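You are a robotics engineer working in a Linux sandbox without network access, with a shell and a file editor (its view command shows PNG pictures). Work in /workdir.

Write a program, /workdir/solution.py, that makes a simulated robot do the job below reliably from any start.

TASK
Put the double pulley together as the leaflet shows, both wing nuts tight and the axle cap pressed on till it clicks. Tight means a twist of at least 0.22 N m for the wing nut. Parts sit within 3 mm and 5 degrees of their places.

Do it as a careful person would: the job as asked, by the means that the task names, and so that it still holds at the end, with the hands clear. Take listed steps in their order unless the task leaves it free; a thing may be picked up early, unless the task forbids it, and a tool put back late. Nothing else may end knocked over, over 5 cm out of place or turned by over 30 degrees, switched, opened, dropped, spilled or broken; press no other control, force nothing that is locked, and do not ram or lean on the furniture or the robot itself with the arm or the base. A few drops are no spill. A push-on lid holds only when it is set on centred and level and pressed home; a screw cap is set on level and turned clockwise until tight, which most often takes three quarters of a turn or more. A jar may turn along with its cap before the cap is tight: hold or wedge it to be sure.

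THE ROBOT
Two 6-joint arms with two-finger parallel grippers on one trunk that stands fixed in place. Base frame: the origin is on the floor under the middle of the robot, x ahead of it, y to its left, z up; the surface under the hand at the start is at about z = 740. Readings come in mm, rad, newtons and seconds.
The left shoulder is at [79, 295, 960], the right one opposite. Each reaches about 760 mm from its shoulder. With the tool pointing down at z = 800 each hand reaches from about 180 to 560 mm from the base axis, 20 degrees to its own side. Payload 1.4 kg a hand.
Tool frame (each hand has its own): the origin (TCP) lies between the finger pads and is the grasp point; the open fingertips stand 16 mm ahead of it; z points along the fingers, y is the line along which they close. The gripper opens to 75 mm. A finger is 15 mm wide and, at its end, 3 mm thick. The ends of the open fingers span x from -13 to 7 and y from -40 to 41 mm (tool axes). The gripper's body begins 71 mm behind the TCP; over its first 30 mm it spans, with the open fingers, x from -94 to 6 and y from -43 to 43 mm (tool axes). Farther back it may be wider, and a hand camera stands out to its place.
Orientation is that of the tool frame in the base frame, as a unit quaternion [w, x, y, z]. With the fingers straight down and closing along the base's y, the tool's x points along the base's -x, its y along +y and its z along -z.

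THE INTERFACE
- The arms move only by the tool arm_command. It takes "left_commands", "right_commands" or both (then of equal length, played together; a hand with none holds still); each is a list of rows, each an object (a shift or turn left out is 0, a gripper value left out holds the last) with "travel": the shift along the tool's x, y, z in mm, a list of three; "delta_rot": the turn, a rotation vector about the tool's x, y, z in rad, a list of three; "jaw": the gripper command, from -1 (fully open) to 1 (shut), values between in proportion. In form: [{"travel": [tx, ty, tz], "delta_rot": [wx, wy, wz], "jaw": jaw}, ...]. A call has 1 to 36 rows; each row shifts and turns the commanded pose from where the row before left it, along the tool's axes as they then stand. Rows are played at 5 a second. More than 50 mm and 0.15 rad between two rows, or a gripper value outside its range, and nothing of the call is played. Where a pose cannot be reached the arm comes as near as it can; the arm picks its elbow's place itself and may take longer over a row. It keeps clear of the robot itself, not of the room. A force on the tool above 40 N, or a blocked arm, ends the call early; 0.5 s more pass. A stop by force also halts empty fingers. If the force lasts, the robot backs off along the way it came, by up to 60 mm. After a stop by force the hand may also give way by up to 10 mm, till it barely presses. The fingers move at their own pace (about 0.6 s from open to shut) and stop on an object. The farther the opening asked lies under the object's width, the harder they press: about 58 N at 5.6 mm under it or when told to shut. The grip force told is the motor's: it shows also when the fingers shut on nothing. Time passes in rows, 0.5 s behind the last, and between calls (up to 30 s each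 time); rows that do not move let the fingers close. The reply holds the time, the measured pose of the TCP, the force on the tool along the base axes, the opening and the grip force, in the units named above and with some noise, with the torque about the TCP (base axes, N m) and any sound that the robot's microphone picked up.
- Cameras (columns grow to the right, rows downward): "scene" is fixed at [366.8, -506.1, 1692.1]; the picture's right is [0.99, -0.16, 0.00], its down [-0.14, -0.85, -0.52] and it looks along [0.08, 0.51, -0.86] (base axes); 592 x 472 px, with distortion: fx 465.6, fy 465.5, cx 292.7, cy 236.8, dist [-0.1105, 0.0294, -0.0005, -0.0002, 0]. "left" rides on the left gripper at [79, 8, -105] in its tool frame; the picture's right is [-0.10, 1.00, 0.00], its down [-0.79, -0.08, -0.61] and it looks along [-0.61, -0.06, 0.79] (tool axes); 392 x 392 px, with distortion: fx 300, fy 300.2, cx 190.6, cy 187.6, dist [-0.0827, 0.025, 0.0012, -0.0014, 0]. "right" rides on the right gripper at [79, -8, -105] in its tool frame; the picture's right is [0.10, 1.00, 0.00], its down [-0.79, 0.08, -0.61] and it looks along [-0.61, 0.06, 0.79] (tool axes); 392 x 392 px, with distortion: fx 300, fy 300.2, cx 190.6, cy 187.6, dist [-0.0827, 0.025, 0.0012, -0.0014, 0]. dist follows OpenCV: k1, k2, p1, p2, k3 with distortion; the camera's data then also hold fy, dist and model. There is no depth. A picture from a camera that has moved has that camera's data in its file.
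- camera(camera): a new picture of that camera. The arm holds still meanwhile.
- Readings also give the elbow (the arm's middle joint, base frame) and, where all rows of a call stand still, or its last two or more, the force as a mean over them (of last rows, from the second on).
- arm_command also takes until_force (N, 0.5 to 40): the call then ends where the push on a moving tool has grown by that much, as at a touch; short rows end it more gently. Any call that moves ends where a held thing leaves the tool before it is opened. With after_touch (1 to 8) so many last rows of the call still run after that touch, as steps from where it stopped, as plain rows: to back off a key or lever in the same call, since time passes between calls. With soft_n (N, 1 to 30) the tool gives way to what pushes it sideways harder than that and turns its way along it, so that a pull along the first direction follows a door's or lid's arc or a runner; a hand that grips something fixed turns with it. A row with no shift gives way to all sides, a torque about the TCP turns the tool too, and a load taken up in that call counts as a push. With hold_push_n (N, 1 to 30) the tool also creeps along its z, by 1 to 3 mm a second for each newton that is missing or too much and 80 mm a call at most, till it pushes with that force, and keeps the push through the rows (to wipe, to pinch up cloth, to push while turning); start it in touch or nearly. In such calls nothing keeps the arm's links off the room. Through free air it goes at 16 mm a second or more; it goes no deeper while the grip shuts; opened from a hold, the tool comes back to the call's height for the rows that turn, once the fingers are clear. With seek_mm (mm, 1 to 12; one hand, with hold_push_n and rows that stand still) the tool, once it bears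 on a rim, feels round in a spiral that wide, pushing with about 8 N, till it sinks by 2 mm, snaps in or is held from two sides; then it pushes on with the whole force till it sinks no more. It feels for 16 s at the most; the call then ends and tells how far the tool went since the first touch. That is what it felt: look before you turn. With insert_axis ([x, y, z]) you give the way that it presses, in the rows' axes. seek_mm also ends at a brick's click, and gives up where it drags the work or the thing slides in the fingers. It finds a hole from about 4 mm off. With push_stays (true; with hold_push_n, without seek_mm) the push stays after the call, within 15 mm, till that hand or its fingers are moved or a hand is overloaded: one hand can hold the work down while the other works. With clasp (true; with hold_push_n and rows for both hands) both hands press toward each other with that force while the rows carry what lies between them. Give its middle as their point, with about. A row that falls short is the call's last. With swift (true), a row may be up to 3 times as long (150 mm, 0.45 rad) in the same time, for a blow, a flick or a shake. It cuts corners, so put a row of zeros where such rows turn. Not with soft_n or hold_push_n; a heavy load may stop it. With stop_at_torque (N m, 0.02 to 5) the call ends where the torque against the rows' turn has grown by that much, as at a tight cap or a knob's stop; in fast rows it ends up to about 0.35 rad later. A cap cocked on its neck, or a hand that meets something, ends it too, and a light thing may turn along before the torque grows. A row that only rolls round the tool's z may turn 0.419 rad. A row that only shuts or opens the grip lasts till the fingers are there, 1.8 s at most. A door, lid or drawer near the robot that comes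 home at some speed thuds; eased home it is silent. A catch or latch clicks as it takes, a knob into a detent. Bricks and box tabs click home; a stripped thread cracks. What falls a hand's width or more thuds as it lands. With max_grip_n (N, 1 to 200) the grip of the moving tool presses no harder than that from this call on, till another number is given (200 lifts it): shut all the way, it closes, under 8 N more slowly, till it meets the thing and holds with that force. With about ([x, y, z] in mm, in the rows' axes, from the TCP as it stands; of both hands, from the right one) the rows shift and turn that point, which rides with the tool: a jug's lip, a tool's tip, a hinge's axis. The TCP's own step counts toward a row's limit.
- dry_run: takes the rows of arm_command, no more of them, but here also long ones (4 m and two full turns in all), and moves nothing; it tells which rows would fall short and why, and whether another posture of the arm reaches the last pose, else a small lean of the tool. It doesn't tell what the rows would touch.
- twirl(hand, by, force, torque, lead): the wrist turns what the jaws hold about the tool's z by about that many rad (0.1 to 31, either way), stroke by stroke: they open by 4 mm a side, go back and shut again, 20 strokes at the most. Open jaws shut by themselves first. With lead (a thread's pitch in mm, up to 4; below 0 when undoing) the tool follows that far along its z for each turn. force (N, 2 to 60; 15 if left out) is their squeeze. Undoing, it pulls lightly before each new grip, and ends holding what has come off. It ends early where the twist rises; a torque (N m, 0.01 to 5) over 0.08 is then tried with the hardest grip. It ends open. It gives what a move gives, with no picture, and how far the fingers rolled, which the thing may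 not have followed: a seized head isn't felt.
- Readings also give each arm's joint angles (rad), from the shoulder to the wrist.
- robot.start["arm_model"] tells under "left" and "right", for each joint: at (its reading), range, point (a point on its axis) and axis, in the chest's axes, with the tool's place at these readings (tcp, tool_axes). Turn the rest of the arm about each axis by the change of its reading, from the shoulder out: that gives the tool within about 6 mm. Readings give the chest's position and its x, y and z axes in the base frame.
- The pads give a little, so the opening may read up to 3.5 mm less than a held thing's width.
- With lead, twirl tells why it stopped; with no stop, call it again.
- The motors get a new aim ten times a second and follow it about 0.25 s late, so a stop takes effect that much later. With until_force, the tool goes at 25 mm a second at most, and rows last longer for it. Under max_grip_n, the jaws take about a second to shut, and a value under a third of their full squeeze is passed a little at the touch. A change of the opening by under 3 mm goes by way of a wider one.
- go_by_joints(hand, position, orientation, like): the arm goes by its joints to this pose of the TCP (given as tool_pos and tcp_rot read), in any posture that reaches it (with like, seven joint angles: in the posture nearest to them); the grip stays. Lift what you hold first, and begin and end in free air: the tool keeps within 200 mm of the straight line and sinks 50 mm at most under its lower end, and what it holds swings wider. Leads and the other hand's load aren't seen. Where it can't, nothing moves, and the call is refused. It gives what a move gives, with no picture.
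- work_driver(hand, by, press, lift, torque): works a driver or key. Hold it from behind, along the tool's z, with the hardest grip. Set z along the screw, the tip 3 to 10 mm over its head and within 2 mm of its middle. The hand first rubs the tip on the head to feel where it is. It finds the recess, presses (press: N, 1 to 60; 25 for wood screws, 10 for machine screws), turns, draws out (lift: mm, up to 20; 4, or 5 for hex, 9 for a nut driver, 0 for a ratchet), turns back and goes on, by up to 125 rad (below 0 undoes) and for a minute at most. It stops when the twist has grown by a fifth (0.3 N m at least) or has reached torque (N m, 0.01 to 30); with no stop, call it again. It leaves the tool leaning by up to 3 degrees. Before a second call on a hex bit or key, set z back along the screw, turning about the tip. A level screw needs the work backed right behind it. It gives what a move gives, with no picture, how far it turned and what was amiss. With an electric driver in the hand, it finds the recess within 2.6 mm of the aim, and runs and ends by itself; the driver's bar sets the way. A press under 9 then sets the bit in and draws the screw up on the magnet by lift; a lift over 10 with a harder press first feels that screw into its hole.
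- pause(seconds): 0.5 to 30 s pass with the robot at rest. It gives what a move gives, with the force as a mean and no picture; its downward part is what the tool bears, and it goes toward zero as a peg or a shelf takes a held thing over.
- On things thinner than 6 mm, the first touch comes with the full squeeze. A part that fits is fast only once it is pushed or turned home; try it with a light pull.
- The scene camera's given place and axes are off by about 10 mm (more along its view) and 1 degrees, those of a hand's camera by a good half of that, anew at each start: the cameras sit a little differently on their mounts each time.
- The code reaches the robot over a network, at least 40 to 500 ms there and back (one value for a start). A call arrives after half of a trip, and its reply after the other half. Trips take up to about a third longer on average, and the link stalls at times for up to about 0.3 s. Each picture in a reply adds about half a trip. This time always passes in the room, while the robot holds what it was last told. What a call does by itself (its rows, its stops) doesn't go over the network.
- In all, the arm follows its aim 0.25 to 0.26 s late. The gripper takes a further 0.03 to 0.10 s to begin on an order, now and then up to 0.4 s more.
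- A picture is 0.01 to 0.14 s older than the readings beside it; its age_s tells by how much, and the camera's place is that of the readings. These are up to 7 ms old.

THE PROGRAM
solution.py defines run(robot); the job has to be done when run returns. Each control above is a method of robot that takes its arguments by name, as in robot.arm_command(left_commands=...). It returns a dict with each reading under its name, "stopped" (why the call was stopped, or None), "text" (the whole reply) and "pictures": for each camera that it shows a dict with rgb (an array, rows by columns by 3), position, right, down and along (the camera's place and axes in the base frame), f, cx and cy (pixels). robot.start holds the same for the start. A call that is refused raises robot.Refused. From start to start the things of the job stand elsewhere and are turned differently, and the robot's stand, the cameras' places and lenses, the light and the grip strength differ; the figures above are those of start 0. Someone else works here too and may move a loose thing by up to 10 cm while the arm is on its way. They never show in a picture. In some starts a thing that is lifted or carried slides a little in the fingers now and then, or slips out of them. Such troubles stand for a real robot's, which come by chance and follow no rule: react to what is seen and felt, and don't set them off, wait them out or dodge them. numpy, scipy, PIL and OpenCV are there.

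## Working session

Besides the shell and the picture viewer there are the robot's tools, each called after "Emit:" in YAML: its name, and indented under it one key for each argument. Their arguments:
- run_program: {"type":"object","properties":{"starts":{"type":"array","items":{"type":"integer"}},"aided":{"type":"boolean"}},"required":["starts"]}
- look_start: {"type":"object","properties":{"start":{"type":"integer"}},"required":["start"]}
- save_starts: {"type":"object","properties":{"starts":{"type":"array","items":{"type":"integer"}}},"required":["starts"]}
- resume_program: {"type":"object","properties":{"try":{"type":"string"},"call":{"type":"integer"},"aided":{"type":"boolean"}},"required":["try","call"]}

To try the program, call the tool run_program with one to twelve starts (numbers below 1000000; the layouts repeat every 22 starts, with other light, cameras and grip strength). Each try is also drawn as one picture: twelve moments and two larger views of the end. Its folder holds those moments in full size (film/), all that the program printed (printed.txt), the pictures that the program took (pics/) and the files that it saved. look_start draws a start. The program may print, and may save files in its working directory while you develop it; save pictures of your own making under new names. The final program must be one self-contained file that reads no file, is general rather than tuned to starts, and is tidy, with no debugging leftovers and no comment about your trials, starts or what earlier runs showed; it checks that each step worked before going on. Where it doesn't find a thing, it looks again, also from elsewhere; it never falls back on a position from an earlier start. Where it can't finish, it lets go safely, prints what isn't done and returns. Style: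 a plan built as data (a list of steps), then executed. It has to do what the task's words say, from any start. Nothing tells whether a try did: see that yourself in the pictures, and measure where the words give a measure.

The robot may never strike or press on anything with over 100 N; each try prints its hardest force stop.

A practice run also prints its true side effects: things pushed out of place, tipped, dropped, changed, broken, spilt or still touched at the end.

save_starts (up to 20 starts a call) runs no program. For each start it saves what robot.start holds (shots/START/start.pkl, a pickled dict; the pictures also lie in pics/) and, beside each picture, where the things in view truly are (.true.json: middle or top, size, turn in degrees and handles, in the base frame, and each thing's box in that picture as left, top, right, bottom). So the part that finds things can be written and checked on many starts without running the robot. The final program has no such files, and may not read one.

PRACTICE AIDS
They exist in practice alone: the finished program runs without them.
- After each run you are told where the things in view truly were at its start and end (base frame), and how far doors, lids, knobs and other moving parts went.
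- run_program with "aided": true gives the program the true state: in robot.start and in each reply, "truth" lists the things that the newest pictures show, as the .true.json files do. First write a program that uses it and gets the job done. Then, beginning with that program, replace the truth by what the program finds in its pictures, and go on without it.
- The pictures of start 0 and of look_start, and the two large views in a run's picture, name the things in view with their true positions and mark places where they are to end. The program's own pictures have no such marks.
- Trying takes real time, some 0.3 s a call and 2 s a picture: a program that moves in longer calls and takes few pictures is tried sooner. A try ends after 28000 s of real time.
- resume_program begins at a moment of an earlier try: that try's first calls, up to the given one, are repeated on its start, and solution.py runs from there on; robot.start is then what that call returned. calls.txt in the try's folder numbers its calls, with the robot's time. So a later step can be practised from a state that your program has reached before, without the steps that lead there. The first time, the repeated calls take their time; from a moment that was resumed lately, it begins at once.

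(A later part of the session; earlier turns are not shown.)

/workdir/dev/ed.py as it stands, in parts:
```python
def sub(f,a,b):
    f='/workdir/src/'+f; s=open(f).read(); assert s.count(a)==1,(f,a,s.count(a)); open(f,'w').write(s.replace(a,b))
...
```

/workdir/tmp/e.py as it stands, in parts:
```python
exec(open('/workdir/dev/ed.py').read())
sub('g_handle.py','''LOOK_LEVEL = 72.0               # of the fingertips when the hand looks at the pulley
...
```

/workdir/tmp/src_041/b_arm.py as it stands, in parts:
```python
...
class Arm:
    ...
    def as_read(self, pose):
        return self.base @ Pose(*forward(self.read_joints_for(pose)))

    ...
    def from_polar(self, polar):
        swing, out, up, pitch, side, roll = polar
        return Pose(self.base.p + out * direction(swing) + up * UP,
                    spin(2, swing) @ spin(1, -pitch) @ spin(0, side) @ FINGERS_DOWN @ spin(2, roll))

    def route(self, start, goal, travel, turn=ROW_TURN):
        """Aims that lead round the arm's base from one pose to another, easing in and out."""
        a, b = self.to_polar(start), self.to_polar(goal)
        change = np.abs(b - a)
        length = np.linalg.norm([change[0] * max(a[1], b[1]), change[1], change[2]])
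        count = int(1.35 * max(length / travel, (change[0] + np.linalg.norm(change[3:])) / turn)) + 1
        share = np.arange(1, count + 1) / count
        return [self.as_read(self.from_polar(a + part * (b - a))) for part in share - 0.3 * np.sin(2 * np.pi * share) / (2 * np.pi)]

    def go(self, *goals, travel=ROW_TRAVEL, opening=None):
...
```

```bash
cd /workdir; cat src/c_view.py; sed -n 90,200p src/cc_shapes.py; cat src/d_find.py
```

```text
# --------------------------------------------------------------------------- pictures

class View:
    """A picture of a hand's camera, with the means to go between pixels and places."""

    def __init__(self, arm, picture, joints):
        self.arm, self.joints, self.opening = arm, joints, arm.opening
        self.rgb = np.asarray(picture["rgb"])
        self.focal = np.array([picture["f"], picture.get("fy", picture["f"])])
        self.centre = np.array([picture["cx"], picture["cy"]])
        self.distortion = np.array(picture.get("dist", np.zeros(5)), float)
        self.relocate()

    def relocate(self):
        """Takes up the arm's present calibration."""
        self.tool = Pose(*self.arm.true_tool(self.joints))
        self.camera = self.tool @ self.arm.true_mount

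    def pixels(self, points):
        seen = (np.asarray(points, float) - self.camera.p) @ self.camera.R
        x, y = np.moveaxis(np.clip(seen[..., :2] / np.maximum(seen[..., 2:], 1e-3), -1.5, 1.5), -1, 0)
        k1, k2, p1, p2, _ = self.distortion
        r = x * x + y * y
        radial = 1 + k1 * r + k2 * r * r
        return np.stack([x * radial + 2 * p1 * x * y + p2 * (r + 2 * x * x),
                         y * radial + 2 * p2 * x * y + p1 * (r + 2 * y * y)], -1) * self.focal + self.centre

    def sights(self, pixels):
        """Directions, in the camera's axes, in which these pixels look."""
        pixels = np.asarray(pixels, float)
        flat = cv2.undistortPoints(((pixels - self.centre) / self.focal).reshape(-1, 1, 2), np.eye(3), self.distortion)
        return np.c_[flat[:, 0], np.ones(len(flat))].reshape(pixels.shape[:-1] + (3,))

    def lift(self, pixels, z):
        """Where the lines of sight through these pixels meet the level z."""
        rays = self.sights(pixels) @ self.camera.R.T
        return self.camera.p + rays * ((z - self.camera.p[2]) / rays[..., 2:])

    def sample(self, points):
        pixels = self.pixels(points).astype(np.float32)
        seen = cv2.remap(self.rgb.astype(np.float32), pixels.reshape(-1, pixels.shape[-2], 2), None,
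                         cv2.INTER_CUBIC, borderMode=cv2.BORDER_REPLICATE)
        return seen.clip(0).reshape(pixels.shape[:-1] + (3,))

    def colours(self, points):
        """The picture's colours at these places, on a logarithmic scale that has the table's wood at zero."""
        return np.log(self.sample(points) + 8) - self.arm.wood

    def shows(self, points):
        """Whether places are in the picture and not behind the hand's own fingers."""
        pixels = self.pixels(points)
        inside = (pixels > 1).all(-1) & (pixels < np.array(self.rgb.shape[1::-1]) - 2).all(-1)
        eye = self.arm.true_mount.p
        x, y, z = np.moveaxis(self.tool.inverse()(points) - eye, -1, 0)
        x, z = np.minimum(x, -1e-3), np.maximum(z, 1e-3)
        enter = (7.5 - eye[0]) / x
        leave = np.minimum((TIP + 0.5 - eye[2]) / z, (eye[0] - eye[2] + 22) / (z - x))
        depth = TIP - eye[2] - enter * z
        thickness = 4.5 + np.maximum(0.25 * depth, 0.5 * depth - 4)
        finger = ((enter < np.minimum(leave, 1)) & (np.abs(eye[1] + leave * y) > self.opening / 2 - 0.7)
                  & (np.abs(eye[1] + enter * y) < self.opening / 2 + thickness))
        return inside & ~finger & (depth < 72)

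    def steepness(self, points):
        """Sine of the angle at which the camera looks down on places, and their distance."""
        ray = self.camera.p - points
        distance = np.linalg.norm(ray, axis=-1)
        return ray[..., 2] / distance, distance


def level_grid(centre, half, step=1.0):
    """Places on a level square; rows go along y, columns along x."""
    offsets = np.arange(-half, half + step / 2, step)
    return centre + np.stack([*np.meshgrid(offsets, offsets), np.zeros((len(offsets),) * 2)], -1)


def wood_colour(views):
    """The table's colour in one camera's pictures."""
    colours = np.log(np.concatenate([view.rgb[:230:4, ::4].reshape(-1, 3) for view in views]) + 8.0)
    warmth = colours[:, 0] - colours[:, 2]
    low, high = np.percentile(warmth, [50, 80])
    return np.median(colours[(warmth >= low) & (warmth <= high)], 0)


def tones(colours):
    """Brightness, greyness, redness and yellowness of colours; all are zero for the wood."""
    red, green, blue = np.moveaxis(colours, -1, 0)
    return colours.mean(-1), blue - red, red - green, green - blue


def blend(views, points):
    """The colours at places, taken mostly from the views that see them steeply and from near."""
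    total, weights = np.zeros(points.shape), np.full(points.shape[:-1], 1e-12)
    for view in views:
        steep, distance = view.steepness(points)
        weight = (200 * steep ** 3 / distance) ** 2 * view.shows(points)
        if weight.any():
            total += weight[..., None] * view.colours(points)
            weights += weight
    return total / weights[..., None]
@dataclass
class Tray:
    pose: Pose                  # of its middle, at the height of its rim

    def rim(self):
        return self.pose(np.r_[rectangle(TRAY_HALF), rectangle(TRAY_HALF - 4)])

    def holds(self, points):
        return (np.abs(self.pose.inverse()(points)[..., :2]) < TRAY_HALF).all(-1)


def visible_edges(view, solids, pose, covers):
    """The edges of solids at a pose that a view shows; covers are other (solids, pose) in the way."""
    eye = pose.inverse()(view.camera.p)
    edges = [solid.edges(eye) for solid in solids]
    points = pose(np.concatenate([points for points, _ in edges]))
    normals = np.concatenate([normals for _, normals in edges]) @ pose.R.T
    seen = view.shows(points)
    for others, other_pose in [(solids, pose), *covers]:
        to_other = other_pose.inverse()
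        for solid in others:
            seen[seen] = ~solid.hides(to_other(points[seen]), to_other(view.camera.p))
    return points[seen], normals[seen]


def edge_strength(view, points, normals, offsets):
    """How much of an edge the picture has at each offset across each edge point, from 0 to 1."""
    colours = view.sample(points[:, None] + normals[:, None] * offsets[:, None])
    blur = 0.3 / (offsets[1] - offsets[0])
    slope = np.linalg.norm(ndimage.gaussian_filter1d(colours, blur, axis=1, order=1), axis=-1) * blur
    slope /= ndimage.gaussian_filter1d(colours.mean(-1), 5 * blur, axis=1) + 25
    return slope / (ndimage.maximum_filter1d(slope, int(12 * blur), axis=1) + 0.04)


def fit_outline(views, solids, pose, reach=4.0, turn=0.0, rise=0.0, covers=()):
    """Slides, turns and raises a shape till its edges lie on those of the views.

    reach is how far it may slide, or a pair: along and across the way that the camera looks.
    Returns the pose and the mean strength of the edges there.
    """
    axes = spin(2, views[0].tool.heading)
    size = max(np.abs(solid.points).max() for solid in solids)
    middle = pose(UP * max(solid.top for solid in solids) / 2)
    ray = (views[0].camera.p - middle) / (views[0].camera.p - middle)[2]
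    step, span = 0.1, 1.5 * np.max(reach) + size * turn + 3
    offsets = np.arange(-span, span, step)
    strengths, effects = [np.zeros((1, len(offsets)))], [np.zeros((1, 4))]
    for view in views:
        points, normals = visible_edges(view, solids, pose, covers)
        if len(points):
            strengths.append(edge_strength(view, points, normals, offsets))
            sight = (view.camera.p - points) / (view.camera.p - points)[:, 2:]
            effects.append(np.c_[normals @ axes[:, :2], np.cross(points - pose.p, normals)[:, 2] / size,
                                 np.sum(normals * (ray - sight), 1)])
    strengths, effects = np.concatenate(strengths), np.concatenate(effects)
    limits, best = np.r_[np.broadcast_to(reach, 2), turn * size, rise], np.zeros(4)
    rows = np.arange(len(effects))
    for pitch, extent in (([0.5, 0.5, 0.6, 1.5], limits), ([0.2, 0.2, 0.2, 0.5], [0.6, 0.6, 0.6, 1.5]),
                          ([0.05, 0.05, 0.07, 0.2], [0.2, 0.2, 0.21, 0.6])):
        ranges = [np.arange(-round(e / p), round(e / p) + 1) * p * (limit > 0) for p, e, limit in zip(pitch, extent, limits)]
        trials = best + np.stack(np.meshgrid(*map(np.unique, ranges)), -1).reshape(-1, 4)
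        trials[:, 3] = trials[:, 3].clip(-rise, rise)
        scores = np.concatenate([
            strengths[rows, np.rint((part @ effects.T + span) / step).astype(int).clip(0, len(offsets) - 1)].mean(1)
            for part in np.array_split(trials, len(trials) // 2000 + 1)])
        best = trials[np.argmax(scores)]
    return Pose(pose.p + axes[:, :2] @ best[:2] + best[3] * ray, spin(2, best[2] / size) @ pose.R), scores.max()


# --------------------------------------------------------------------------- finding things

BORE_LEVEL = 756.0              # about the height of the holes of parts that lie about
TABLE_EDGE = 212.0              # nearer than this stands the robot itself
TABLE_HALF = 610.0              # to each side
AROUND = direction(np.arange(32) * np.pi / 16)


def survey_grid(view):
    """A level grid over what a view sees of the table, and where on it the view is good."""
    grid = level_grid(at_height(view.lift([view.centre[0], 110], BORE_LEVEL), BORE_LEVEL), 260)
    steep, distance = view.steepness(grid)
    return grid, view.shows(grid) & (steep > 0.45) & (distance < 400)


def ring_offsets(radius, count=12):
    return np.round(radius * direction(np.arange(count) * 2 * np.pi / count)[:, 1::-1]).astype(int)


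def peaks(score, least, spacing=9):
    return map(tuple, np.argwhere((score == ndimage.maximum_filter(score, spacing)) & (score > least)))


def centre_bore(view, place):
    """Centres on a dark hole. Gives its place, its radius and how far from round it is."""
    radii = np.arange(1.5, 6.6, 0.1)
    shape = np.c_[AROUND[:, :2], np.ones(len(AROUND))]
    place, spoke = np.array(place, float), np.arange(len(AROUND))
    for _ in range(4):
        light = np.exp(view.colours(place + AROUND[:, None] * radii[:, None]).max(-1))
        half = (light[:, :8].mean() + light[:, 38:48].mean(1)) / 2
        index = np.argmax(light > half[:, None], 1).clip(1)
        before, after = light[spoke, index - 1], light[spoke, index]
        edge = radii[index - 1] + 0.1 * np.clip((half - before) / (after - before + 1e-6), 0, 1)
        fit = np.linalg.lstsq(shape, edge, rcond=None)[0]
        place[:2] += fit[:2]
    return place, fit[2], np.std(edge - shape @ fit)


def bore_kind(view, place):
    """The kind of part that a hole belongs to, told by the colours on rings round it."""
    light, _, red, yellow = tones(view.colours(place + AROUND * np.array([6.3, 10, 12, 16, 33])[:, None, None]))
    if np.median(red[:2] - yellow[:2].clip(0)) > 0.2:
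        return "cheek plate"
    if np.percentile(light[3], 15) > np.percentile(light[4], 75) + 0.15:
        return "wheel"
    even = np.ptp(np.percentile(light[1], [15, 85])) < 0.35 and abs(np.median(light[1]) - np.median(light[0])) < 0.1
    if even and np.median(yellow[0]) < 0.1:
        return "eye plate"
    return "spacer" if np.percentile(yellow[:3], 94) > 0.17 else "wing nut"


@dataclass
class Sighting:
    """A part's hole in one view."""
    view: View
    kind: str
    pixel: np.ndarray

    def place(self, z=BORE_LEVEL):
        return self.view.lift(self.pixel, z)


def bores_in(view):
    grid, good = survey_grid(view)
    light = view.colours(grid).max(-1)
    sharp = cv2.GaussianBlur(light, (0, 0), 0.7)
    rim = np.min([np.roll(sharp, offset, (0, 1)) for offset in ring_offsets(6)], 0)
    score = (rim - cv2.GaussianBlur(light, (0, 0), 1.2)) * ndimage.binary_erosion(good, iterations=7)
    found = []
    for at in peaks(score, 0.35):
        place, radius, unround = centre_bore(view, grid[at])
        if unround < 0.35 and 2.9 < radius < 5.1:
            found.append(Sighting(view, bore_kind(view, place), view.pixels(place)))
    return found


def groups_of(sightings, gate):
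    """Sorts sightings into groups whose lines of sight meet in one hole."""
    groups, tracks = [], []
    for sighting in sorted(sightings, key=lambda s: s.view.steepness(s.place())[1]):
        track = sighting.place(np.arange(748.0, 765.0, 2.0)[:, None])
        distances = [apart(track, others).mean(0).min() for others in tracks]
        if min(distances, default=gate) < gate:
            groups[np.argmin(distances)].append(sighting)
            tracks[np.argmin(distances)].append(track)
        else:
            groups.append([sighting])
            tracks.append([track])
    return groups


def kind_of(group):
    return max((sighting.kind for sighting in group), key=[sighting.kind for sighting in group].count)


def place_of(group, z=BORE_LEVEL):
    places = [sighting.place(z) for sighting in group]
    return np.average(places, 0, [sighting.view.steepness(place)[1] ** -4 for sighting, place in zip(group, places)])


class TableMap:
    """The table from above, put together from the views of a survey, and the things on it."""

    STEP = 2.0

    def __init__(self, views):
        self.views = views
        x, y = np.meshgrid(np.arange(170, 800, self.STEP), np.arange(-640, 641, self.STEP), indexing="ij")
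        self.grid = np.stack([x, y, np.full(x.shape, TABLE + 7)], -1)
        self.light, self.grey, self.red, self.yellow = tones(cv2.GaussianBlur(blend(views, self.grid), (0, 0), 0.7))
        self.trays = self.find_trays()

    def patches(self, mask, width, smallest, largest):
        """The places of each patch of a mask that is that wide, and of an area between two bounds."""
        brush = cv2.getStructuringElement(cv2.MORPH_ELLIPSE, (int(width / self.STEP) | 1,) * 2)
        labels, count = ndimage.label(cv2.morphologyEx(ndimage.binary_fill_holes(mask).astype(np.uint8), cv2.MORPH_OPEN, brush))
        patches = [self.grid[labels == label] for label in range(1, count + 1)]
        return [patch for patch in patches if smallest < len(patch) * self.STEP ** 2 < largest]

    def find_trays(self):
        trays = []
        for patch in self.patches(self.grey > 0.3, 80, 0.8 * 4 * TRAY_HALF.prod(), 1.4 * 4 * TRAY_HALF.prod()):
            middle, size, angle = cv2.minAreaRect(patch[:, :2].astype(np.float32))
            guess = Pose(at_height(middle, TRAY_RIM), spin(2, (angle + 90 * (size[0] > size[1])) * DEG))
            if max(size) < 2 * TRAY_HALF.max() + 60:
                trays.append(self.fit_tray(guess))
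        return trays

    def fit_tray(self, guess):
        """Shifts and turns a tray till it is greyest just inside its rim and least so just outside."""
        inside, outside = (np.concatenate([rectangle(TRAY_HALF + sign * gap) for gap in (1, 4, 8)]) for sign in (-1, 1))

        def contrast(pose):
            cells = (pose(np.array([inside, outside])) - self.grid[0, 0])[..., :2] / self.STEP
            grey = ndimage.map_coordinates(self.grey, cells.transpose(2, 0, 1), order=1).clip(0.1, 0.5)
            return np.mean(grey[0] - grey[1])

        guess = max((guess, guess @ Pose(np.zeros(3), spin(2, np.pi / 2))), key=contrast)
        for pitch in (6, 3, 1.5, 0.7):
            guess = max((Pose(guess.p + [x, y, 0], spin(2, turn / 130) @ guess.R)
                         for x, y, turn in product(np.arange(-2, 3) * pitch, repeat=3)), key=contrast)
        return Tray(guess)

    def floor(self, place):
        return TRAY_FLOOR if any(tray.holds(place) for tray in self.trays) else TABLE

    def rest(self, kind, place):
        """The height at which a part lies when it is laid out."""
        floor = self.floor(place)
        return RAILS if "plate" in kind and floor > TABLE else floor

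    def best_fit(self, part, guesses, reach=3.0, turn=0.0, credit=0.0, least=GOOD_FIT):
        """The part at the guess that fits the nearest views best, in a list that is empty if none fits."""
        fits = [(None, 0.0)]
        for guess in guesses:
            outline = replace(part, pose=guess).outline()
            worth = np.array([np.divide(*view.steepness(guess.p)) * view.shows(outline).mean() ** 2 for view in self.views])
            views = [self.views[index] for index in np.argsort(-worth)[:3] if worth[index] >= 0.8 * worth.max()]
            fits.append(fit_outline(views, part.solids, guess, reach, turn))
        pose, strength = max(fits, key=lambda fit: fit[1])
        return [replace(part, pose=pose, merit=strength + credit)] if strength > least else []

    def plate_guesses(self, groups):
        for z in (TABLE, TRAY_RIM, RAILS):
            for a, b in permutations([place_of(group, z + 4) for group in groups], 2):
                for first, second in ((-1, 0), (0, 1), (-1, 1)):
                    if abs(apart(a, b) - (second - first) * POST_SPACING) < 4:
                        middle = a - first * (b - a) / (second - first)
                        yield Pose(at_height(middle, max(z, self.floor(middle))), spin(2, bearing(b - a)))

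    def part_round(self, group, kind, least=GOOD_FIT):
        """Tries a kind of part with one hole round the hole that a group of sightings shows."""
        floor = self.floor(place_of(group))
        place = at_height(place_of(group, floor + SHAPES[kind][0].top), floor)
        guesses = [Pose(place, spin(2, turn * DEG)) for turn in range(0, 180, 12 if kind == "wing nut" else 180)]
        return self.best_fit(Part(kind), guesses, reach=2.0, credit=0.05 * min(len(group), 4), least=least)

    def bored_parts(self):
        """The parts that lie with their holes up. A clear outline makes a wheel, whatever its colour."""
        groups, parts = groups_of([sighting for view in self.views for sighting in bores_in(view)], 8), []
        for kind in ("eye plate", "cheek plate"):
            guesses = distinct(self.plate_guesses([group for group in groups if kind_of(group) == kind]))
            parts += self.best_fit(Part(kind), guesses, turn=2 * DEG, credit=0.2)
        for group in sorted(groups, key=len, reverse=True):
            if not any(part.covers(place_of(group), 4) for part in parts):
                found = self.part_round(group, "wheel", SURE_FIT - 0.03)
                parts += found if found or "plate" in kind_of(group) else self.part_round(group, kind_of(group))
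        return parts

    def pulley_guesses(self, others):
        for patch in self.patches((self.red > 0.25) | (self.grey > 0.3), 16, 2500, 15000):
            middle = patch.mean(0)
            along = np.linalg.svd(patch - middle, full_matrices=False)[2][0]
            if not any(part.covers(middle) for part in others):
                yield from (Pose(at_height(middle, TABLE), spin(2, bearing(way))) for way in (along, -along))

    def caps(self, others):
        """What looks like the cap: dark round spots that are neither coloured nor on other parts."""
        around = np.percentile([np.roll(self.light, offset, (0, 1)) for offset in ring_offsets(18 / self.STEP)], 30, axis=0)
        darkness = (around - cv2.GaussianBlur(self.light, (0, 0), 2)) * (self.yellow < 0.1) * (self.red < 0.1)
        found = []
        for at in peaks(darkness, 0.5):
            spot = at_height(self.grid[at], self.floor(self.grid[at]))
            if spot[0] > TABLE_EDGE and abs(spot[1]) < TABLE_HALF and not any(part.covers(spot, 6) for part in others):
                shaded = any(part.covers(spot, 25) for part in others if "plate" in part.kind)
                found += self.best_fit(Part("cap"), [Pose(spot)], 4, credit=0.5 * min(darkness[at] - 0.7, 0.5) - 0.2 * shaded)
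        return found

    def parts(self, pulley):
        """The pulley as it stands so far, if it is found, and all loose parts."""
        loose = self.bored_parts()
        found = self.best_fit(pulley, [pulley.pose] if pulley.pose else [], 5, 4 * DEG)
        found = found or self.best_fit(pulley, self.pulley_guesses(loose), 8, 8 * DEG)
        loose = [part for part in loose if not any(whole.covers(part.pose.p) for whole in found)]
        return found, loose + self.caps(found + loose)
```

```bash
cd /workdir; python - <<'EOF'
exec(open('dev/ed.py').read())
sub('b_arm.py',"""        return [self.as_read(self.from_polar(a + part * (b - a))) for part in share - 0.3 * np.sin(2 * np.pi * share) / (2 * np.pi)]
""","""        share -= 0.3 * np.sin(2 * np.pi * share) / (2 * np.pi)
        return [self.as_read(self.from_polar(a + part * (b - a))) for part in share]
""")
EOF
cat src/*.py > solution.py; python dev/lint.py solution.py | grep -v unused; python -m py_compile solution.py; md5sum solution.py; cp src/*.py tmp/src_041/; sed -n 1,200p src/e_calibrate.py
```

```text
6a9e472cb5450f5df27e354134a2abab  solution.py


# --------------------------------------------------------------------------- calibration

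SWING_PLAY = 0.1 * DEG          # backlash of the first joint, which the readings do not show


def fingertip_sights(views):
    """The directions in which a camera sees its hand's two open fingertips."""
    light = np.percentile([view.rgb.mean(2) for view in views], 75, axis=0).astype(np.float32)
    view, found = views[0], []
    for guess in view.pixels(view.tool(OPEN_TIPS)):
        left, top = (guess - [35, 40]).astype(int)
        patch = cv2.resize(light[top:top + 95, left:left + 70], None, fx=4, fy=4, interpolation=cv2.INTER_CUBIC)
        labels, _ = ndimage.label(patch < (np.percentile(patch, 5) + np.median(patch[:60])) / 2)
        rows, columns = np.nonzero(labels == np.bincount(labels[-1][labels[-1] > 0]).argmax())
        end = rows[12]
        found.append([left + (columns[rows < end + 8].mean() - 1.5) / 4, top + (end - 1.5) / 4])
    return view.sights(found)


def misses(points, sights):
    """Picture errors, in pixels, of points that are given in a camera's axes."""
    return 300 * (points[:, :2] / points[:, 2:] - sights[:, :2])


def calibrate_camera(arm, tips):
    def residuals(scores):
        arm.set_errors(scores)
        return np.r_[scores, misses(arm.true_mount.inverse()(OPEN_TIPS), tips).ravel() / 0.3]
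    arm.set_errors(least_squares(residuals, arm.scores, rounds=3))


def calibrate_wrist(arm, sightings):
    """Tries zero points for the wrist's joints, and keeps those at which the views agree best."""
    joints = np.array([s.view.joints for s in sightings])
    rays = np.array([s.view.sights(s.pixel) for s in sightings]) @ arm.true_mount.R.T
    kinds = np.array([s.kind for s in sightings])

    def agreement(wrist):
        arm.set_errors(np.r_[arm.scores[:3], wrist, arm.scores[6:]])
        place, axes = arm.true_tool(joints)
        eye, ray = place + axes @ arm.true_mount.p, np.einsum("nij,nj->ni", axes, rays)
        spots = eye + ray * (BORE_LEVEL - eye[:, 2:]) / ray[:, 2:]
        return np.sum(np.exp(-(apart(spots[:, None], spots) / 10) ** 2) * (kinds[:, None] == kinds))

    steps = np.linspace(-2.5, 2.5, 13)
    agreement(max(np.stack(np.meshgrid(steps, steps, steps), -1).reshape(-1, 3), key=agreement))


def adjust(arms, tips, groups, heights):
    """Bundle adjustment of both arms' errors and of the places of the groups of sightings.

    heights holds an expected height and its spread for each group. Returns the places.
    """
    views = list({id(s.view): s.view for group in groups for s in group}.values())
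    expected, spread = np.array(heights).T
    data = []
    for arm in arms:
        own = [(index, s) for index, group in enumerate(groups) for s in group if s.view.arm is arm]
        data.append((arm, np.array([index for index, _ in own], int),
                     np.array([views.index(s.view) for _, s in own], int),
                     np.array([s.view.joints for _, s in own]).reshape(-1, 6),
                     np.array([s.view.sights(s.pixel) for _, s in own]).reshape(-1, 3)))
    cuts = np.cumsum([ERROR_COUNT, ERROR_COUNT, len(views)])

    def errors(x):
        *scores, play, places = np.split(x, cuts)
        seen, others = [], [*scores, play, (places[2::3] - expected) / spread]
        for own_scores, (arm, thing, view, joints, sights) in zip(scores, data):
            arm.set_errors(own_scores)
            tool, axes = arm.true_tool(joints + np.outer(play[view], [SWING_PLAY, 0, 0, 0, 0, 0]))
            to_camera = arm.true_mount.inverse()
            seen.append(misses(to_camera(np.einsum("ni,nij->nj", places.reshape(-1, 3)[thing] - tool, axes)), sights))
            others.append(misses(to_camera(OPEN_TIPS), tips[arm.name]).ravel() / 0.3)
        return np.concatenate(seen), np.concatenate(others)

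    def residuals(x):
        seen, others = errors(x)
        return np.r_[(seen * weights[:, None]).ravel(), others]

    x = np.r_[arms[0].scores, arms[1].scores, np.zeros(len(views)),
              np.ravel([np.median([s.place(z) for s in group], 0) for group, z in zip(groups, expected)])]
    for scale in (12, 6, 3, 1.5, 1, 1):
        weights = 2 / np.hypot(1, np.linalg.norm(errors(x)[0], axis=1) / scale)
        x = least_squares(residuals, x)
    errors(x)
    return x[cuts[-1]:].reshape(-1, 3)


def calibrate(arms, views):
    """Works out both arms' errors from the holes that the views of a survey show."""

    def sightings(arms):
        for view in views:
            view.relocate()
        found = [sighting for view in views if view.arm in arms for sighting in bores_in(view)]
        if len(found) < 2:
            raise Lost("no parts are to be seen")
        return found

    tips = {}
    for arm in arms:
        own = [view for view in views if view.arm is arm]
        arm.wood, tips[arm.name] = wood_colour(own), fingertip_sights(own)
        calibrate_camera(arm, tips[arm.name])
        calibrate_wrist(arm, sightings([arm]))
    for gate in (20, 8):
        groups = groups_of(sightings(arms), gate)
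        adjust(arms, tips, groups, [(BORE_LEVEL, 4.0)] * len(groups))
    groups = [group for group in groups_of(sightings(arms), 6) if len(group) > 1]
    table = TableMap(views)
    adjust(arms, tips, groups, [(table.rest(kind_of(group), place_of(group)) + SHAPES[kind_of(group)][0].top, 0.6)
                                for group in groups])
    for view in views:
        view.relocate()
```

Emit:
run_program:
  starts: [98,99,100,101,102,103,104,105,106,107,108,109]
  aided: false

```text
start 98: the program ran to its end; ended at 1056 s after 576 calls; force stops 0; side effects: none; picture: runs/041_start98/film.png
truly, at the start (base frame, mm): pulley frame middle [613.0, -49.0, 766.0], turned 54.0 degrees; pulley wheel middle [350.0, -198.0, 746.0], turned -4.0 degrees; cheek plate middle [561.0, 195.0, 760.0], turned -104.0 degrees; eye plate middle [460.0, 222.0, 760.0], turned -104.0 degrees; brass spacer middle [704.0, -475.0, 747.0], turned 147.0 degrees; brass spacer middle [406.0, -312.0, 751.0], turned 68.0 degrees; pulley wheel middle [446.0, -186.0, 746.0], turned 16.0 degrees; brass spacer middle [563.0, -177.0, 747.0], turned 157.0 degrees; brass spacer middle [627.0, -182.0, 747.0], turned -86.0 degrees; wing nut middle [489.0, -46.0, 750.0], turned 148.0 degrees; wing nut middle [431.0, -40.0, 750.0], turned 113.0 degrees; axle cap middle [411.0, -529.0, 747.0], turned -48.0 degrees; plate tray middle [512.0, 203.0, 749.0], turned -104.0 degrees; wheel tray middle [518.0, -347.0, 747.0], turned -90.0 degrees
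truly, at the end (base frame, mm): pulley frame middle [308.0, -5.0, 766.0], turned 88.0 degrees; pulley wheel middle [308.0, -5.0, 750.0], turned 56.0 degrees; cheek plate middle [561.0, 195.0, 760.0], turned -104.0 degrees; eye plate middle [460.0, 222.0, 760.0], turned -104.0 degrees; brass spacer middle [704.0, -475.0, 747.0], turned 147.0 degrees; brass spacer middle [309.0, 45.0, 751.0], turned 68.0 degrees; pulley wheel middle [446.0, -186.0, 746.0], turned 16.0 degrees; brass spacer middle [307.0, -55.0, 751.0], turned -132.0 degrees; brass spacer middle [627.0, -182.0, 747.0], turned -86.0 degrees; wing nut middle [489.0, -46.0, 750.0], turned 148.0 degrees; wing nut middle [431.0, -40.0, 750.0], turned 113.0 degrees; axle cap middle [411.0, -529.0, 747.0], turned -48.0 degrees; wheel tray middle [518.0, -347.0, 747.0], turned -90.0 degrees; plate tray middle [512.0, 203.0, 749.0], turned -104.0 degrees
Trying to lay the eye plate on: no eye plate is to be seen.
Trying to lay the eye plate on: the eye plate is not where it was.
Trying to lay the eye plate on: the eye plate is not where it was.
Trying to lay the eye plate on: the eye plate is not where it was.
Trying to lay the eye plate on: the eye plate is not where it was.
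Not done: lay the eye plate on; put an upper spacer on the first post; put an upper spacer on the second post; put the upper wheel on the axle; lay the cheek plate on; start a wing nut on the first post; start a wing nut on the second post; tighten the first wing nut; tighten the second wing nut; set the cap on the axle; press the cap till it clicks.

start 99: the program ran to its end; ended at 1347 s after 611 calls; force stops 0; side effects: none; picture: runs/041_start99/film.png
truly, at the start (base frame, mm): pulley frame middle [655.0, -128.0, 766.0], turned 97.0 degrees; pulley wheel middle [563.0, -26.0, 746.0], turned 5.0 degrees; cheek plate middle [539.0, 230.0, 760.0], turned -84.0 degrees; eye plate middle [435.0, 221.0, 760.0], turned -84.0 degrees; brass spacer middle [333.0, -125.0, 747.0], turned 134.0 degrees; brass spacer middle [537.0, -116.0, 747.0], turned -107.0 degrees; pulley wheel middle [499.0, -268.0, 750.0], turned -49.0 degrees; brass spacer middle [412.0, -434.0, 751.0], turned 104.0 degrees; brass spacer middle [484.0, -152.0, 747.0], turned -55.0 degrees; wing nut middle [406.0, -102.0, 750.0], turned 83.0 degrees; wing nut middle [409.0, -214.0, 750.0], turned -25.0 degrees; axle cap middle [556.0, -175.0, 747.0], turned -80.0 degrees; wheel tray middle [503.0, -354.0, 747.0], turned -88.0 degrees; plate tray middle [490.0, 221.0, 749.0], turned -84.0 degrees
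truly, at the end (base frame, mm): pulley frame middle [296.0, 2.0, 766.0], turned 91.0 degrees; pulley wheel middle [296.0, 2.0, 750.0], turned 86.0 degrees; cheek plate middle [296.0, 2.0, 778.0], turned -89.0 degrees; eye plate middle [296.0, 9.0, 760.0], turned -89.0 degrees; brass spacer middle [297.0, -48.0, 769.0], turned -21.0 degrees; pulley wheel middle [295.0, 2.0, 768.0], turned 23.0 degrees; wing nut middle [296.0, -48.0, 790.0], turned -34.0 degrees; wing nut middle [295.0, 52.0, 790.0], turned -35.0 degrees; axle cap middle [296.0, 1.0, 789.0], turned 12.0 degrees; wheel tray middle [503.0, -354.0, 747.0], turned -88.0 degrees; blue tray middle [413.0, 733.0, 755.0], turned -90.0 degrees; plate tray middle [490.0, 221.0, 749.0], turned -84.0 degrees
The pulley is put together, its wing nuts are tight and its cap has clicked.

start 100: the program ran to its end; ended at 1346 s after 738 calls; force stops 0; side effects: none; picture: runs/041_start100/film.png
truly, at the start (base frame, mm): pulley frame middle [410.0, 89.0, 766.0], turned 55.0 degrees; pulley wheel middle [574.0, 152.0, 746.0], turned 90.0 degrees; cheek plate middle [607.0, 364.0, 760.0], turned -114.0 degrees; eye plate middle [512.0, 408.0, 760.0], turned -114.0 degrees; brass spacer middle [732.0, -155.0, 747.0], turned -143.0 degrees; brass spacer middle [444.0, -350.0, 747.0], turned -27.0 degrees; pulley wheel middle [656.0, -43.0, 746.0], turned 81.0 degrees; brass spacer middle [652.0, 66.0, 747.0], turned -160.0 degrees; brass spacer middle [580.0, 98.0, 747.0], turned -78.0 degrees; wing nut middle [515.0, -303.0, 754.0], turned -180.0 degrees; wing nut middle [544.0, -168.0, 754.0], turned 174.0 degrees; axle cap middle [543.0, -357.0, 747.0], turned 68.0 degrees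; wheel tray middle [568.0, -197.0, 747.0], turned -90.0 degrees; plate tray middle [560.0, 380.0, 749.0], turned -114.0 degrees
truly, at the end (base frame, mm): pulley frame middle [306.0, -1.0, 766.0], turned 85.0 degrees; pulley wheel middle [306.0, 0.0, 750.0], turned 96.0 degrees; cheek plate middle [306.0, -1.0, 778.0], turned 85.0 degrees; eye plate middle [305.0, -8.0, 760.0], turned 85.0 degrees; pulley wheel middle [306.0, -1.0, 768.0], turned 136.0 degrees; wing nut middle [310.0, 49.0, 790.0], turned 138.0 degrees; wing nut middle [301.0, -51.0, 790.0], turned 158.0 degrees; plate tray middle [560.0, 380.0, 749.0], turned -114.0 degrees
Trying to put a lower spacer on the first post: the spacer is not where it was.
The pulley is put together, its wing nuts are tight and its cap has clicked.

start 101: the program ran to its end; ended at 1408 s after 713 calls; force stops 0; side effects: none; picture: runs/041_start101/film.png
truly, at the start (base frame, mm): pulley frame middle [621.0, -10.0, 766.0], turned 12.0 degrees; pulley wheel middle [304.0, -400.0, 746.0], turned 45.0 degrees; cheek plate middle [549.0, 202.0, 760.0], turned -88.0 degrees; eye plate middle [444.0, 199.0, 760.0], turned -88.0 degrees; brass spacer middle [606.0, -427.0, 751.0], turned 139.0 degrees; brass spacer middle [444.0, -395.0, 751.0], turned 35.0 degrees; pulley wheel middle [517.0, -438.0, 750.0], turned -78.0 degrees; brass spacer middle [670.0, -234.0, 747.0], turned -101.0 degrees; brass spacer middle [428.0, -190.0, 747.0], turned 141.0 degrees; wing nut middle [460.0, -447.0, 754.0], turned -86.0 degrees; wing nut middle [613.0, -184.0, 750.0], turned 116.0 degrees; axle cap middle [429.0, -315.0, 751.0], turned 68.0 degrees; plate tray middle [499.0, 196.0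, 749.0], turned -88.0 degrees; wheel tray middle [518.0, -347.0, 747.0], turned -90.0 degrees
truly, at the end (base frame, mm): pulley frame middle [300.0, -2.0, 766.0], turned 86.0 degrees; pulley wheel middle [300.0, -3.0, 750.0], turned 160.0 degrees; cheek plate middle [301.0, -2.0, 778.0], turned 86.0 degrees; eye plate middle [300.0, -9.0, 760.0], turned 86.0 degrees; pulley wheel middle [300.0, -2.0, 768.0], turned 9.0 degrees; wing nut middle [304.0, 48.0, 790.0], turned -6.0 degrees; wing nut middle [297.0, -52.0, 790.0], turned 137.0 degrees; axle cap middle [300.0, -2.0, 788.0], turned 65.0 degrees; wheel tray middle [519.0, -344.0, 747.0], turned -89.0 degrees; plate tray middle [499.0, 196.0, 749.0], turned -88.0 degrees
Trying to start a wing nut on the first post: the wing nut is not on its post.
The pulley is put together, its wing nuts are tight and its cap has clicked.

start 102: the program ran to its end; ended at 1227 s after 633 calls; force stops 0; side effects: none; picture: runs/041_start102/film.png
truly, at the start (base frame, mm): pulley frame middle [357.0, -109.0, 766.0], turned -176.0 degrees; pulley wheel middle [509.0, -370.0, 750.0], turned -50.0 degrees; cheek plate middle [535.0, 248.0, 760.0], turned -94.0 degrees; eye plate middle [430.0, 256.0, 760.0], turned -94.0 degrees; brass spacer middle [642.0, -150.0, 747.0], turned -81.0 degrees; brass spacer middle [642.0, -52.0, 747.0], turned -51.0 degrees; pulley wheel middle [433.0, -352.0, 750.0], turned -96.0 degrees; brass spacer middle [591.0, -44.0, 747.0], turned 26.0 degrees; brass spacer middle [617.0, -416.0, 751.0], turned -99.0 degrees; wing nut middle [542.0, 20.0, 750.0], turned -110.0 degrees; wing nut middle [524.0, -218.0, 750.0], turned -164.0 degrees; axle cap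 middle [499.0, -9.0, 747.0], turned -21.0 degrees; wheel tray middle [520.0, -392.0, 747.0], turned -105.0 degrees; plate tray middle [484.0, 247.0, 749.0], turned -94.0 degrees; blue tray middle [413.0, 733.0, 755.0], turned -90.0 degrees
truly, at the end (base frame, mm): pulley frame middle [299.0, 7.0, 766.0], turned -93.0 degrees; pulley wheel middle [299.0, 7.0, 768.0], turned -42.0 degrees; cheek plate middle [299.0, 7.0, 778.0], turned -93.0 degrees; eye plate middle [298.0, -1.0, 760.0], turned 88.0 degrees; brass spacer middle [297.0, -43.0, 769.0], turned 55.0 degrees; pulley wheel middle [299.0, 7.0, 750.0], turned -19.0 degrees; wing nut middle [296.0, -43.0, 790.0], turned 148.0 degrees; wing nut middle [301.0, 57.0, 790.0], turned 148.0 degrees; axle cap middle [299.0, 7.0, 788.0], turned 47.0 degrees; wheel tray middle [520.0, -393.0, 747.0], turned -105.0 degrees; blue tray middle [413.0, 733.0, 755.0], turned -90.0 degrees; plate tray middle [485.0, 247.0, 749.0], turned -94.0 degrees
The pulley is put together, its wing nuts are tight and its cap has clicked.

start 103: the program ran to its end; ended at 1425 s after 808 calls; force stops 0; side effects: none; picture: runs/041_start103/film.png
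truly, at the start (base frame, mm): pulley frame middle [594.0, -17.0, 766.0], turned -55.0 degrees; pulley wheel middle [426.0, -147.0, 746.0], turned -171.0 degrees; cheek plate middle [537.0, 249.0, 760.0], turned -101.0 degrees; eye plate middle [434.0, 270.0, 760.0], turned -101.0 degrees; brass spacer middle [539.0, -345.0, 751.0], turned -101.0 degrees; brass spacer middle [561.0, -404.0, 751.0], turned -130.0 degrees; pulley wheel middle [467.0, -356.0, 750.0], turned 63.0 degrees; brass spacer middle [570.0, -464.0, 747.0], turned -59.0 degrees; brass spacer middle [247.0, -261.0, 747.0], turned -130.0 degrees; wing nut middle [586.0, -125.0, 750.0], turned -101.0 degrees; wing nut middle [662.0, -401.0, 750.0], turned -55.0 degrees; axle cap middle [415.0, -12.0, 747.0], turned 180.0 degrees; plate tray middle [487.0, 254.0, 749.0], turned -101.0 degrees; wheel tray middle [518.0, -297.0, 747.0], turned -90.0 degrees
truly, at the end (base frame, mm): pulley frame middle [302.0, -3.0, 766.0], turned -91.0 degrees; pulley wheel middle [301.0, -3.0, 750.0], turned -172.0 degrees; cheek plate middle [302.0, -3.0, 778.0], turned -91.0 degrees; eye plate middle [302.0, 4.0, 760.0], turned -90.0 degrees; pulley wheel middle [302.0, -3.0, 768.0], turned 72.0 degrees; wing nut middle [303.0, 47.0, 790.0], turned 164.0 degrees; wing nut middle [301.0, -53.0, 790.0], turned -32.0 degrees; axle cap middle [302.0, -3.0, 788.0], turned 153.0 degrees; wheel tray middle [516.0, -297.0, 747.0], turned -91.0 degrees; blue tray middle [413.0, 783.0, 755.0], turned -90.0 degrees; plate tray middle [487.0, 254.0, 749.0], turned -101.0 degrees
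Trying to stand the frame between the arms: the frame is not where it was.
Trying to set the cap on the axle: a part has slipped out of the fingers.
The pulley is put together, its wing nuts are tight and its cap has clicked.

start 104: the program ran to its end; ended at 1192 s after 620 calls; force stops 0; side effects: none; picture: runs/041_start104/film.png
truly, at the start (base frame, mm): pulley frame middle [356.0, 24.0, 766.0], turned -130.0 degrees; pulley wheel middle [651.0, 105.0, 746.0], turned -160.0 degrees; cheek plate middle [558.0, 336.0, 760.0], turned -73.0 degrees; eye plate middle [457.0, 307.0, 760.0], turned -73.0 degrees; brass spacer middle [573.0, 77.0, 747.0], turned -84.0 degrees; brass spacer middle [460.0, -52.0, 747.0], turned -34.0 degrees; pulley wheel middle [425.0, -294.0, 750.0], turned 26.0 degrees; brass spacer middle [501.0, -203.0, 751.0], turned -53.0 degrees; brass spacer middle [523.0, -403.0, 747.0], turned -10.0 degrees; wing nut middle [467.0, 109.0, 750.0], turned -114.0 degrees; wing nut middle [576.0, 1.0, 750.0], turned 29.0 degrees; axle cap middle [526.0, -338.0, 751.0], turned 30.0 degrees; plate tray middle [512.0, 318.0, 749.0], turned -73.0 degrees; wheel tray middle [518.0, -247.0, 747.0], turned -90.0 degrees
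truly, at the end (base frame, mm): pulley frame middle [298.0, 7.0, 766.0], turned -93.0 degrees; pulley wheel middle [298.0, 7.0, 768.0], turned -142.0 degrees; cheek plate middle [298.0, 6.0, 778.0], turned -93.0 degrees; eye plate middle [298.0, -1.0, 760.0], turned 88.0 degrees; pulley wheel middle [298.0, 7.0, 750.0], turned 125.0 degrees; brass spacer middle [301.0, 56.0, 769.0], turned -70.0 degrees; wing nut middle [301.0, 56.0, 790.0], turned -130.0 degrees; wing nut middle [296.0, -43.0, 790.0], turned -46.0 degrees; axle cap middle [298.0, 7.0, 788.0], turned -34.0 degrees; plate tray middle [512.0, 318.0, 749.0], turned -73.0 degrees; wheel tray middle [518.0, -248.0, 747.0], turned -90.0 degrees
The pulley is put together, its wing nuts are tight and its cap has clicked.

start 105: the program ran to its end; ended at 1183 s after 638 calls; force stops 0; side effects: none; picture: runs/041_start105/film.png
truly, at the start (base frame, mm): pulley frame middle [336.0, 63.0, 766.0], turned 6.0 degrees; pulley wheel middle [617.0, -182.0, 750.0], turned 54.0 degrees; cheek plate middle [555.0, 325.0, 760.0], turned -88.0 degrees; eye plate middle [450.0, 323.0, 760.0], turned -88.0 degrees; brass spacer middle [471.0, -42.0, 747.0], turned 133.0 degrees; brass spacer middle [458.0, 2.0, 747.0], turned -44.0 degrees; pulley wheel middle [363.0, -69.0, 746.0], turned 159.0 degrees; brass spacer middle [721.0, -197.0, 747.0], turned -108.0 degrees; brass spacer middle [556.0, -36.0, 747.0], turned -102.0 degrees; wing nut middle [476.0, 84.0, 750.0], turned -147.0 degrees; wing nut middle [450.0, -225.0, 754.0], turned 91.0 degrees; axle cap middle [676.0, -354.0, 747.0], turned -163.0 degrees; plate tray middle [505.0, 320.0, 749.0], turned -88.0 degrees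; wheel tray middle [518.0, -247.0, 747.0], turned -90.0 degrees
truly, at the end (base frame, mm): pulley frame middle [304.0, -4.0, 766.0], turned -94.0 degrees; cheek plate middle [305.0, -5.0, 778.0], turned 86.0 degrees; eye plate middle [305.0, 3.0, 760.0], turned -94.0 degrees; wing nut middle [301.0, -54.0, 790.0], turned 47.0 degrees; wing nut middle [308.0, 45.0, 790.0], turned -48.0 degrees; axle cap middle [304.0, -4.0, 788.0], turned -167.0 degrees; plate tray middle [505.0, 320.0, 749.0], turned -88.0 degrees; wheel tray middle [522.0, -247.0, 747.0], turned -90.0 degrees; blue tray middle [413.0, 833.0, 755.0], turned -90.0 degrees
The pulley is put together, its wing nuts are tight and its cap has clicked.

start 106: the program ran to its end; ended at 1215 s after 659 calls; force stops 0; side effects: none; picture: runs/041_start106/film.png
truly, at the start (base frame, mm): pulley frame middle [317.0, 7.0, 766.0], turned 54.0 degrees; pulley wheel middle [433.0, -222.0, 750.0], turned -166.0 degrees; cheek plate middle [559.0, 391.0, 760.0], turned -84.0 degrees; eye plate middle [455.0, 382.0, 760.0], turned -84.0 degrees; brass spacer middle [335.0, -268.0, 747.0], turned -29.0 degrees; brass spacer middle [611.0, -219.0, 751.0], turned -73.0 degrees; pulley wheel middle [676.0, -230.0, 746.0], turned -51.0 degrees; brass spacer middle [657.0, -22.0, 747.0], turned 42.0 degrees; brass spacer middle [685.0, -81.0, 747.0], turned -77.0 degrees; wing nut middle [389.0, 131.0, 750.0], turned 44.0 degrees; wing nut middle [411.0, -371.0, 750.0], turned -111.0 degrees; axle cap middle [571.0, -60.0, 747.0], turned 9.0 degrees; plate tray middle [510.0, 382.0, 749.0], turned -84.0 degrees; wheel tray middle [518.0, -197.0, 747.0], turned -90.0 degrees
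truly, at the end (base frame, mm): pulley frame middle [298.0, -1.0, 766.0], turned 83.0 degrees; pulley wheel middle [297.0, -1.0, 750.0], turned -114.0 degrees; cheek plate middle [297.0, -1.0, 778.0], turned 83.0 degrees; eye plate middle [298.0, 6.0, 760.0], turned -97.0 degrees; pulley wheel middle [298.0, -1.0, 768.0], turned -67.0 degrees; brass spacer middle [292.0, -51.0, 769.0], turned -95.0 degrees; wing nut middle [304.0, 48.0, 790.0], turned -118.0 degrees; wing nut middle [291.0, -51.0, 790.0], turned 129.0 degrees; axle cap middle [297.0, -1.0, 789.0], turned -79.0 degrees; plate tray middle [510.0, 382.0, 749.0], turned -84.0 degrees; wheel tray middle [517.0, -197.0, 747.0], turned -90.0 degrees
The pulley is put together, its wing nuts are tight and its cap has clicked.

start 107: the program ran to its end; ended at 1491 s after 790 calls; force stops 0; side effects: none; picture: runs/041_start107/film.png
truly, at the start (base frame, mm): pulley frame middle [417.0, -25.0, 766.0], turned -143.0 degrees; pulley wheel middle [716.0, -312.0, 746.0], turned 27.0 degrees; cheek plate middle [567.0, 210.0, 760.0], turned -101.0 degrees; eye plate middle [464.0, 232.0, 760.0], turned -101.0 degrees; brass spacer middle [650.0, -54.0, 747.0], turned -66.0 degrees; brass spacer middle [435.0, -125.0, 747.0], turned -158.0 degrees; pulley wheel middle [479.0, -206.0, 750.0], turned -114.0 degrees; brass spacer middle [379.0, -315.0, 747.0], turned 162.0 degrees; brass spacer middle [603.0, 12.0, 747.0], turned 11.0 degrees; wing nut middle [657.0, -10.0, 750.0], turned -149.0 degrees; wing nut middle [415.0, -382.0, 754.0], turned -172.0 degrees; axle cap middle [647.0, -441.0, 747.0], turned 129.0 degrees; wheel tray middle [518.0, -297.0, 747.0], turned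 -90.0 degrees; plate tray middle [517.0, 216.0, 749.0], turned -101.0 degrees
truly, at the end (base frame, mm): pulley frame middle [300.0, 1.0, 766.0], turned -95.0 degrees; pulley wheel middle [300.0, 1.0, 768.0], turned 23.0 degrees; cheek plate middle [300.0, 1.0, 778.0], turned -95.0 degrees; eye plate middle [301.0, 8.0, 760.0], turned -94.0 degrees; pulley wheel middle [300.0, 1.0, 750.0], turned -139.0 degrees; wing nut middle [305.0, 51.0, 790.0], turned 156.0 degrees; wing nut middle [296.0, -49.0, 790.0], turned 123.0 degrees; axle cap middle [300.0, 1.0, 788.0], turned 174.0 degrees; blue tray middle [413.0, 783.0, 755.0], turned -90.0 degrees; wheel tray middle [519.0, -296.0, 747.0], turned -91.0 degrees; plate tray middle [517.0, 216.0, 749.0], turned -101.0 degrees
Trying to put an upper spacer on the first post: a part has slipped out of the fingers.
The pulley is put together, its wing nuts are tight and its cap has clicked.

start 108: the program ran to its end; ended at 1136 s after 593 calls; force stops 0; side effects: none; picture: runs/041_start108/film.png
truly, at the start (base frame, mm): pulley frame middle [524.0, -67.0, 766.0], turned -171.0 degrees; pulley wheel middle [458.0, -340.0, 750.0], turned 169.0 degrees; cheek plate middle [532.0, 179.0, 760.0], turned -99.0 degrees; eye plate middle [429.0, 196.0, 760.0], turned -99.0 degrees; brass spacer middle [303.0, -373.0, 747.0], turned -178.0 degrees; brass spacer middle [623.0, -202.0, 747.0], turned 35.0 degrees; pulley wheel middle [471.0, -170.0, 746.0], turned -43.0 degrees; brass spacer middle [519.0, -264.0, 751.0], turned 161.0 degrees; brass spacer middle [418.0, -410.0, 751.0], turned -113.0 degrees; wing nut middle [571.0, 11.0, 750.0], turned 159.0 degrees; wing nut middle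 [283.0, -288.0, 750.0], turned 20.0 degrees; axle cap middle [400.0, -120.0, 747.0], turned 164.0 degrees; plate tray middle [482.0, 183.0, 749.0], turned -99.0 degrees; wheel tray middle [522.0, -360.0, 747.0], turned -89.0 degrees
truly, at the end (base frame, mm): pulley frame middle [298.0, 3.0, 766.0], turned 85.0 degrees; pulley wheel middle [298.0, 4.0, 768.0], turned 175.0 degrees; cheek plate middle [299.0, 3.0, 778.0], turned -95.0 degrees; eye plate middle [299.0, 11.0, 760.0], turned -94.0 degrees; brass spacer middle [295.0, -47.0, 769.0], turned 18.0 degrees; pulley wheel middle [298.0, 4.0, 750.0], turned 42.0 degrees; wing nut middle [294.0, -46.0, 790.0], turned 37.0 degrees; wing nut middle [303.0, 53.0, 790.0], turned -35.0 degrees; axle cap middle [298.0, 3.0, 788.0], turned 129.0 degrees; blue tray middle [413.0, 733.0, 755.0], turned -90.0 degrees; wheel tray middle [522.0, -359.0, 747.0], turned -89.0 degrees; plate tray middle [482.0, 183.0, 749.0], turned -99.0 degrees
The pulley is put together, its wing nuts are tight and its cap has clicked.

start 109: the program ran to its end; ended at 1079 s after 594 calls; force stops 0; side effects: none; picture: runs/041_start109/film.png
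truly, at the start (base frame, mm): pulley frame middle [580.0, 42.0, 766.0], turned 177.0 degrees; pulley wheel middle [605.0, -100.0, 746.0], turned 89.0 degrees; cheek plate middle [559.0, 282.0, 760.0], turned -90.0 degrees; eye plate middle [454.0, 283.0, 760.0], turned -90.0 degrees; brass spacer middle [518.0, -189.0, 751.0], turned 176.0 degrees; brass spacer middle [461.0, -27.0, 747.0], turned 26.0 degrees; pulley wheel middle [452.0, -479.0, 746.0], turned 55.0 degrees; brass spacer middle [455.0, -90.0, 747.0], turned 76.0 degrees; brass spacer middle [406.0, -261.0, 751.0], turned 13.0 degrees; wing nut middle [336.0, -320.0, 750.0], turned -117.0 degrees; wing nut middle [352.0, -172.0, 750.0], turned 175.0 degrees; axle cap middle [372.0, 15.0, 747.0], turned -82.0 degrees; wheel tray middle [518.0, -297.0, 747.0], turned -90.0 degrees; plate tray middle [509.0, 278.0, 749.0], turned -90.0 degrees
truly, at the end (base frame, mm): pulley frame middle [306.0, 4.0, 766.0], turned 90.0 degrees; pulley wheel middle [305.0, 4.0, 750.0], turned 150.0 degrees; cheek plate middle [306.0, 4.0, 778.0], turned -90.0 degrees; eye plate middle [306.0, 11.0, 760.0], turned -89.0 degrees; brass spacer middle [306.0, -46.0, 769.0], turned -96.0 degrees; pulley wheel middle [306.0, 4.0, 768.0], turned 77.0 degrees; wing nut middle [306.0, -46.0, 790.0], turned 143.0 degrees; wing nut middle [306.0, 54.0, 790.0], turned 169.0 degrees; axle cap middle [306.0, 4.0, 788.0], turned -42.0 degrees; wheel tray middle [519.0, -297.0, 747.0], turned -90.0 degrees; plate tray middle [509.0, 278.0, 749.0], turned -90.0 degrees; blue tray middle [413.0, 783.0, 755.0], turned -90.0 degrees
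The pulley is put together, its wing nuts are tight and its cap has clicked.
```

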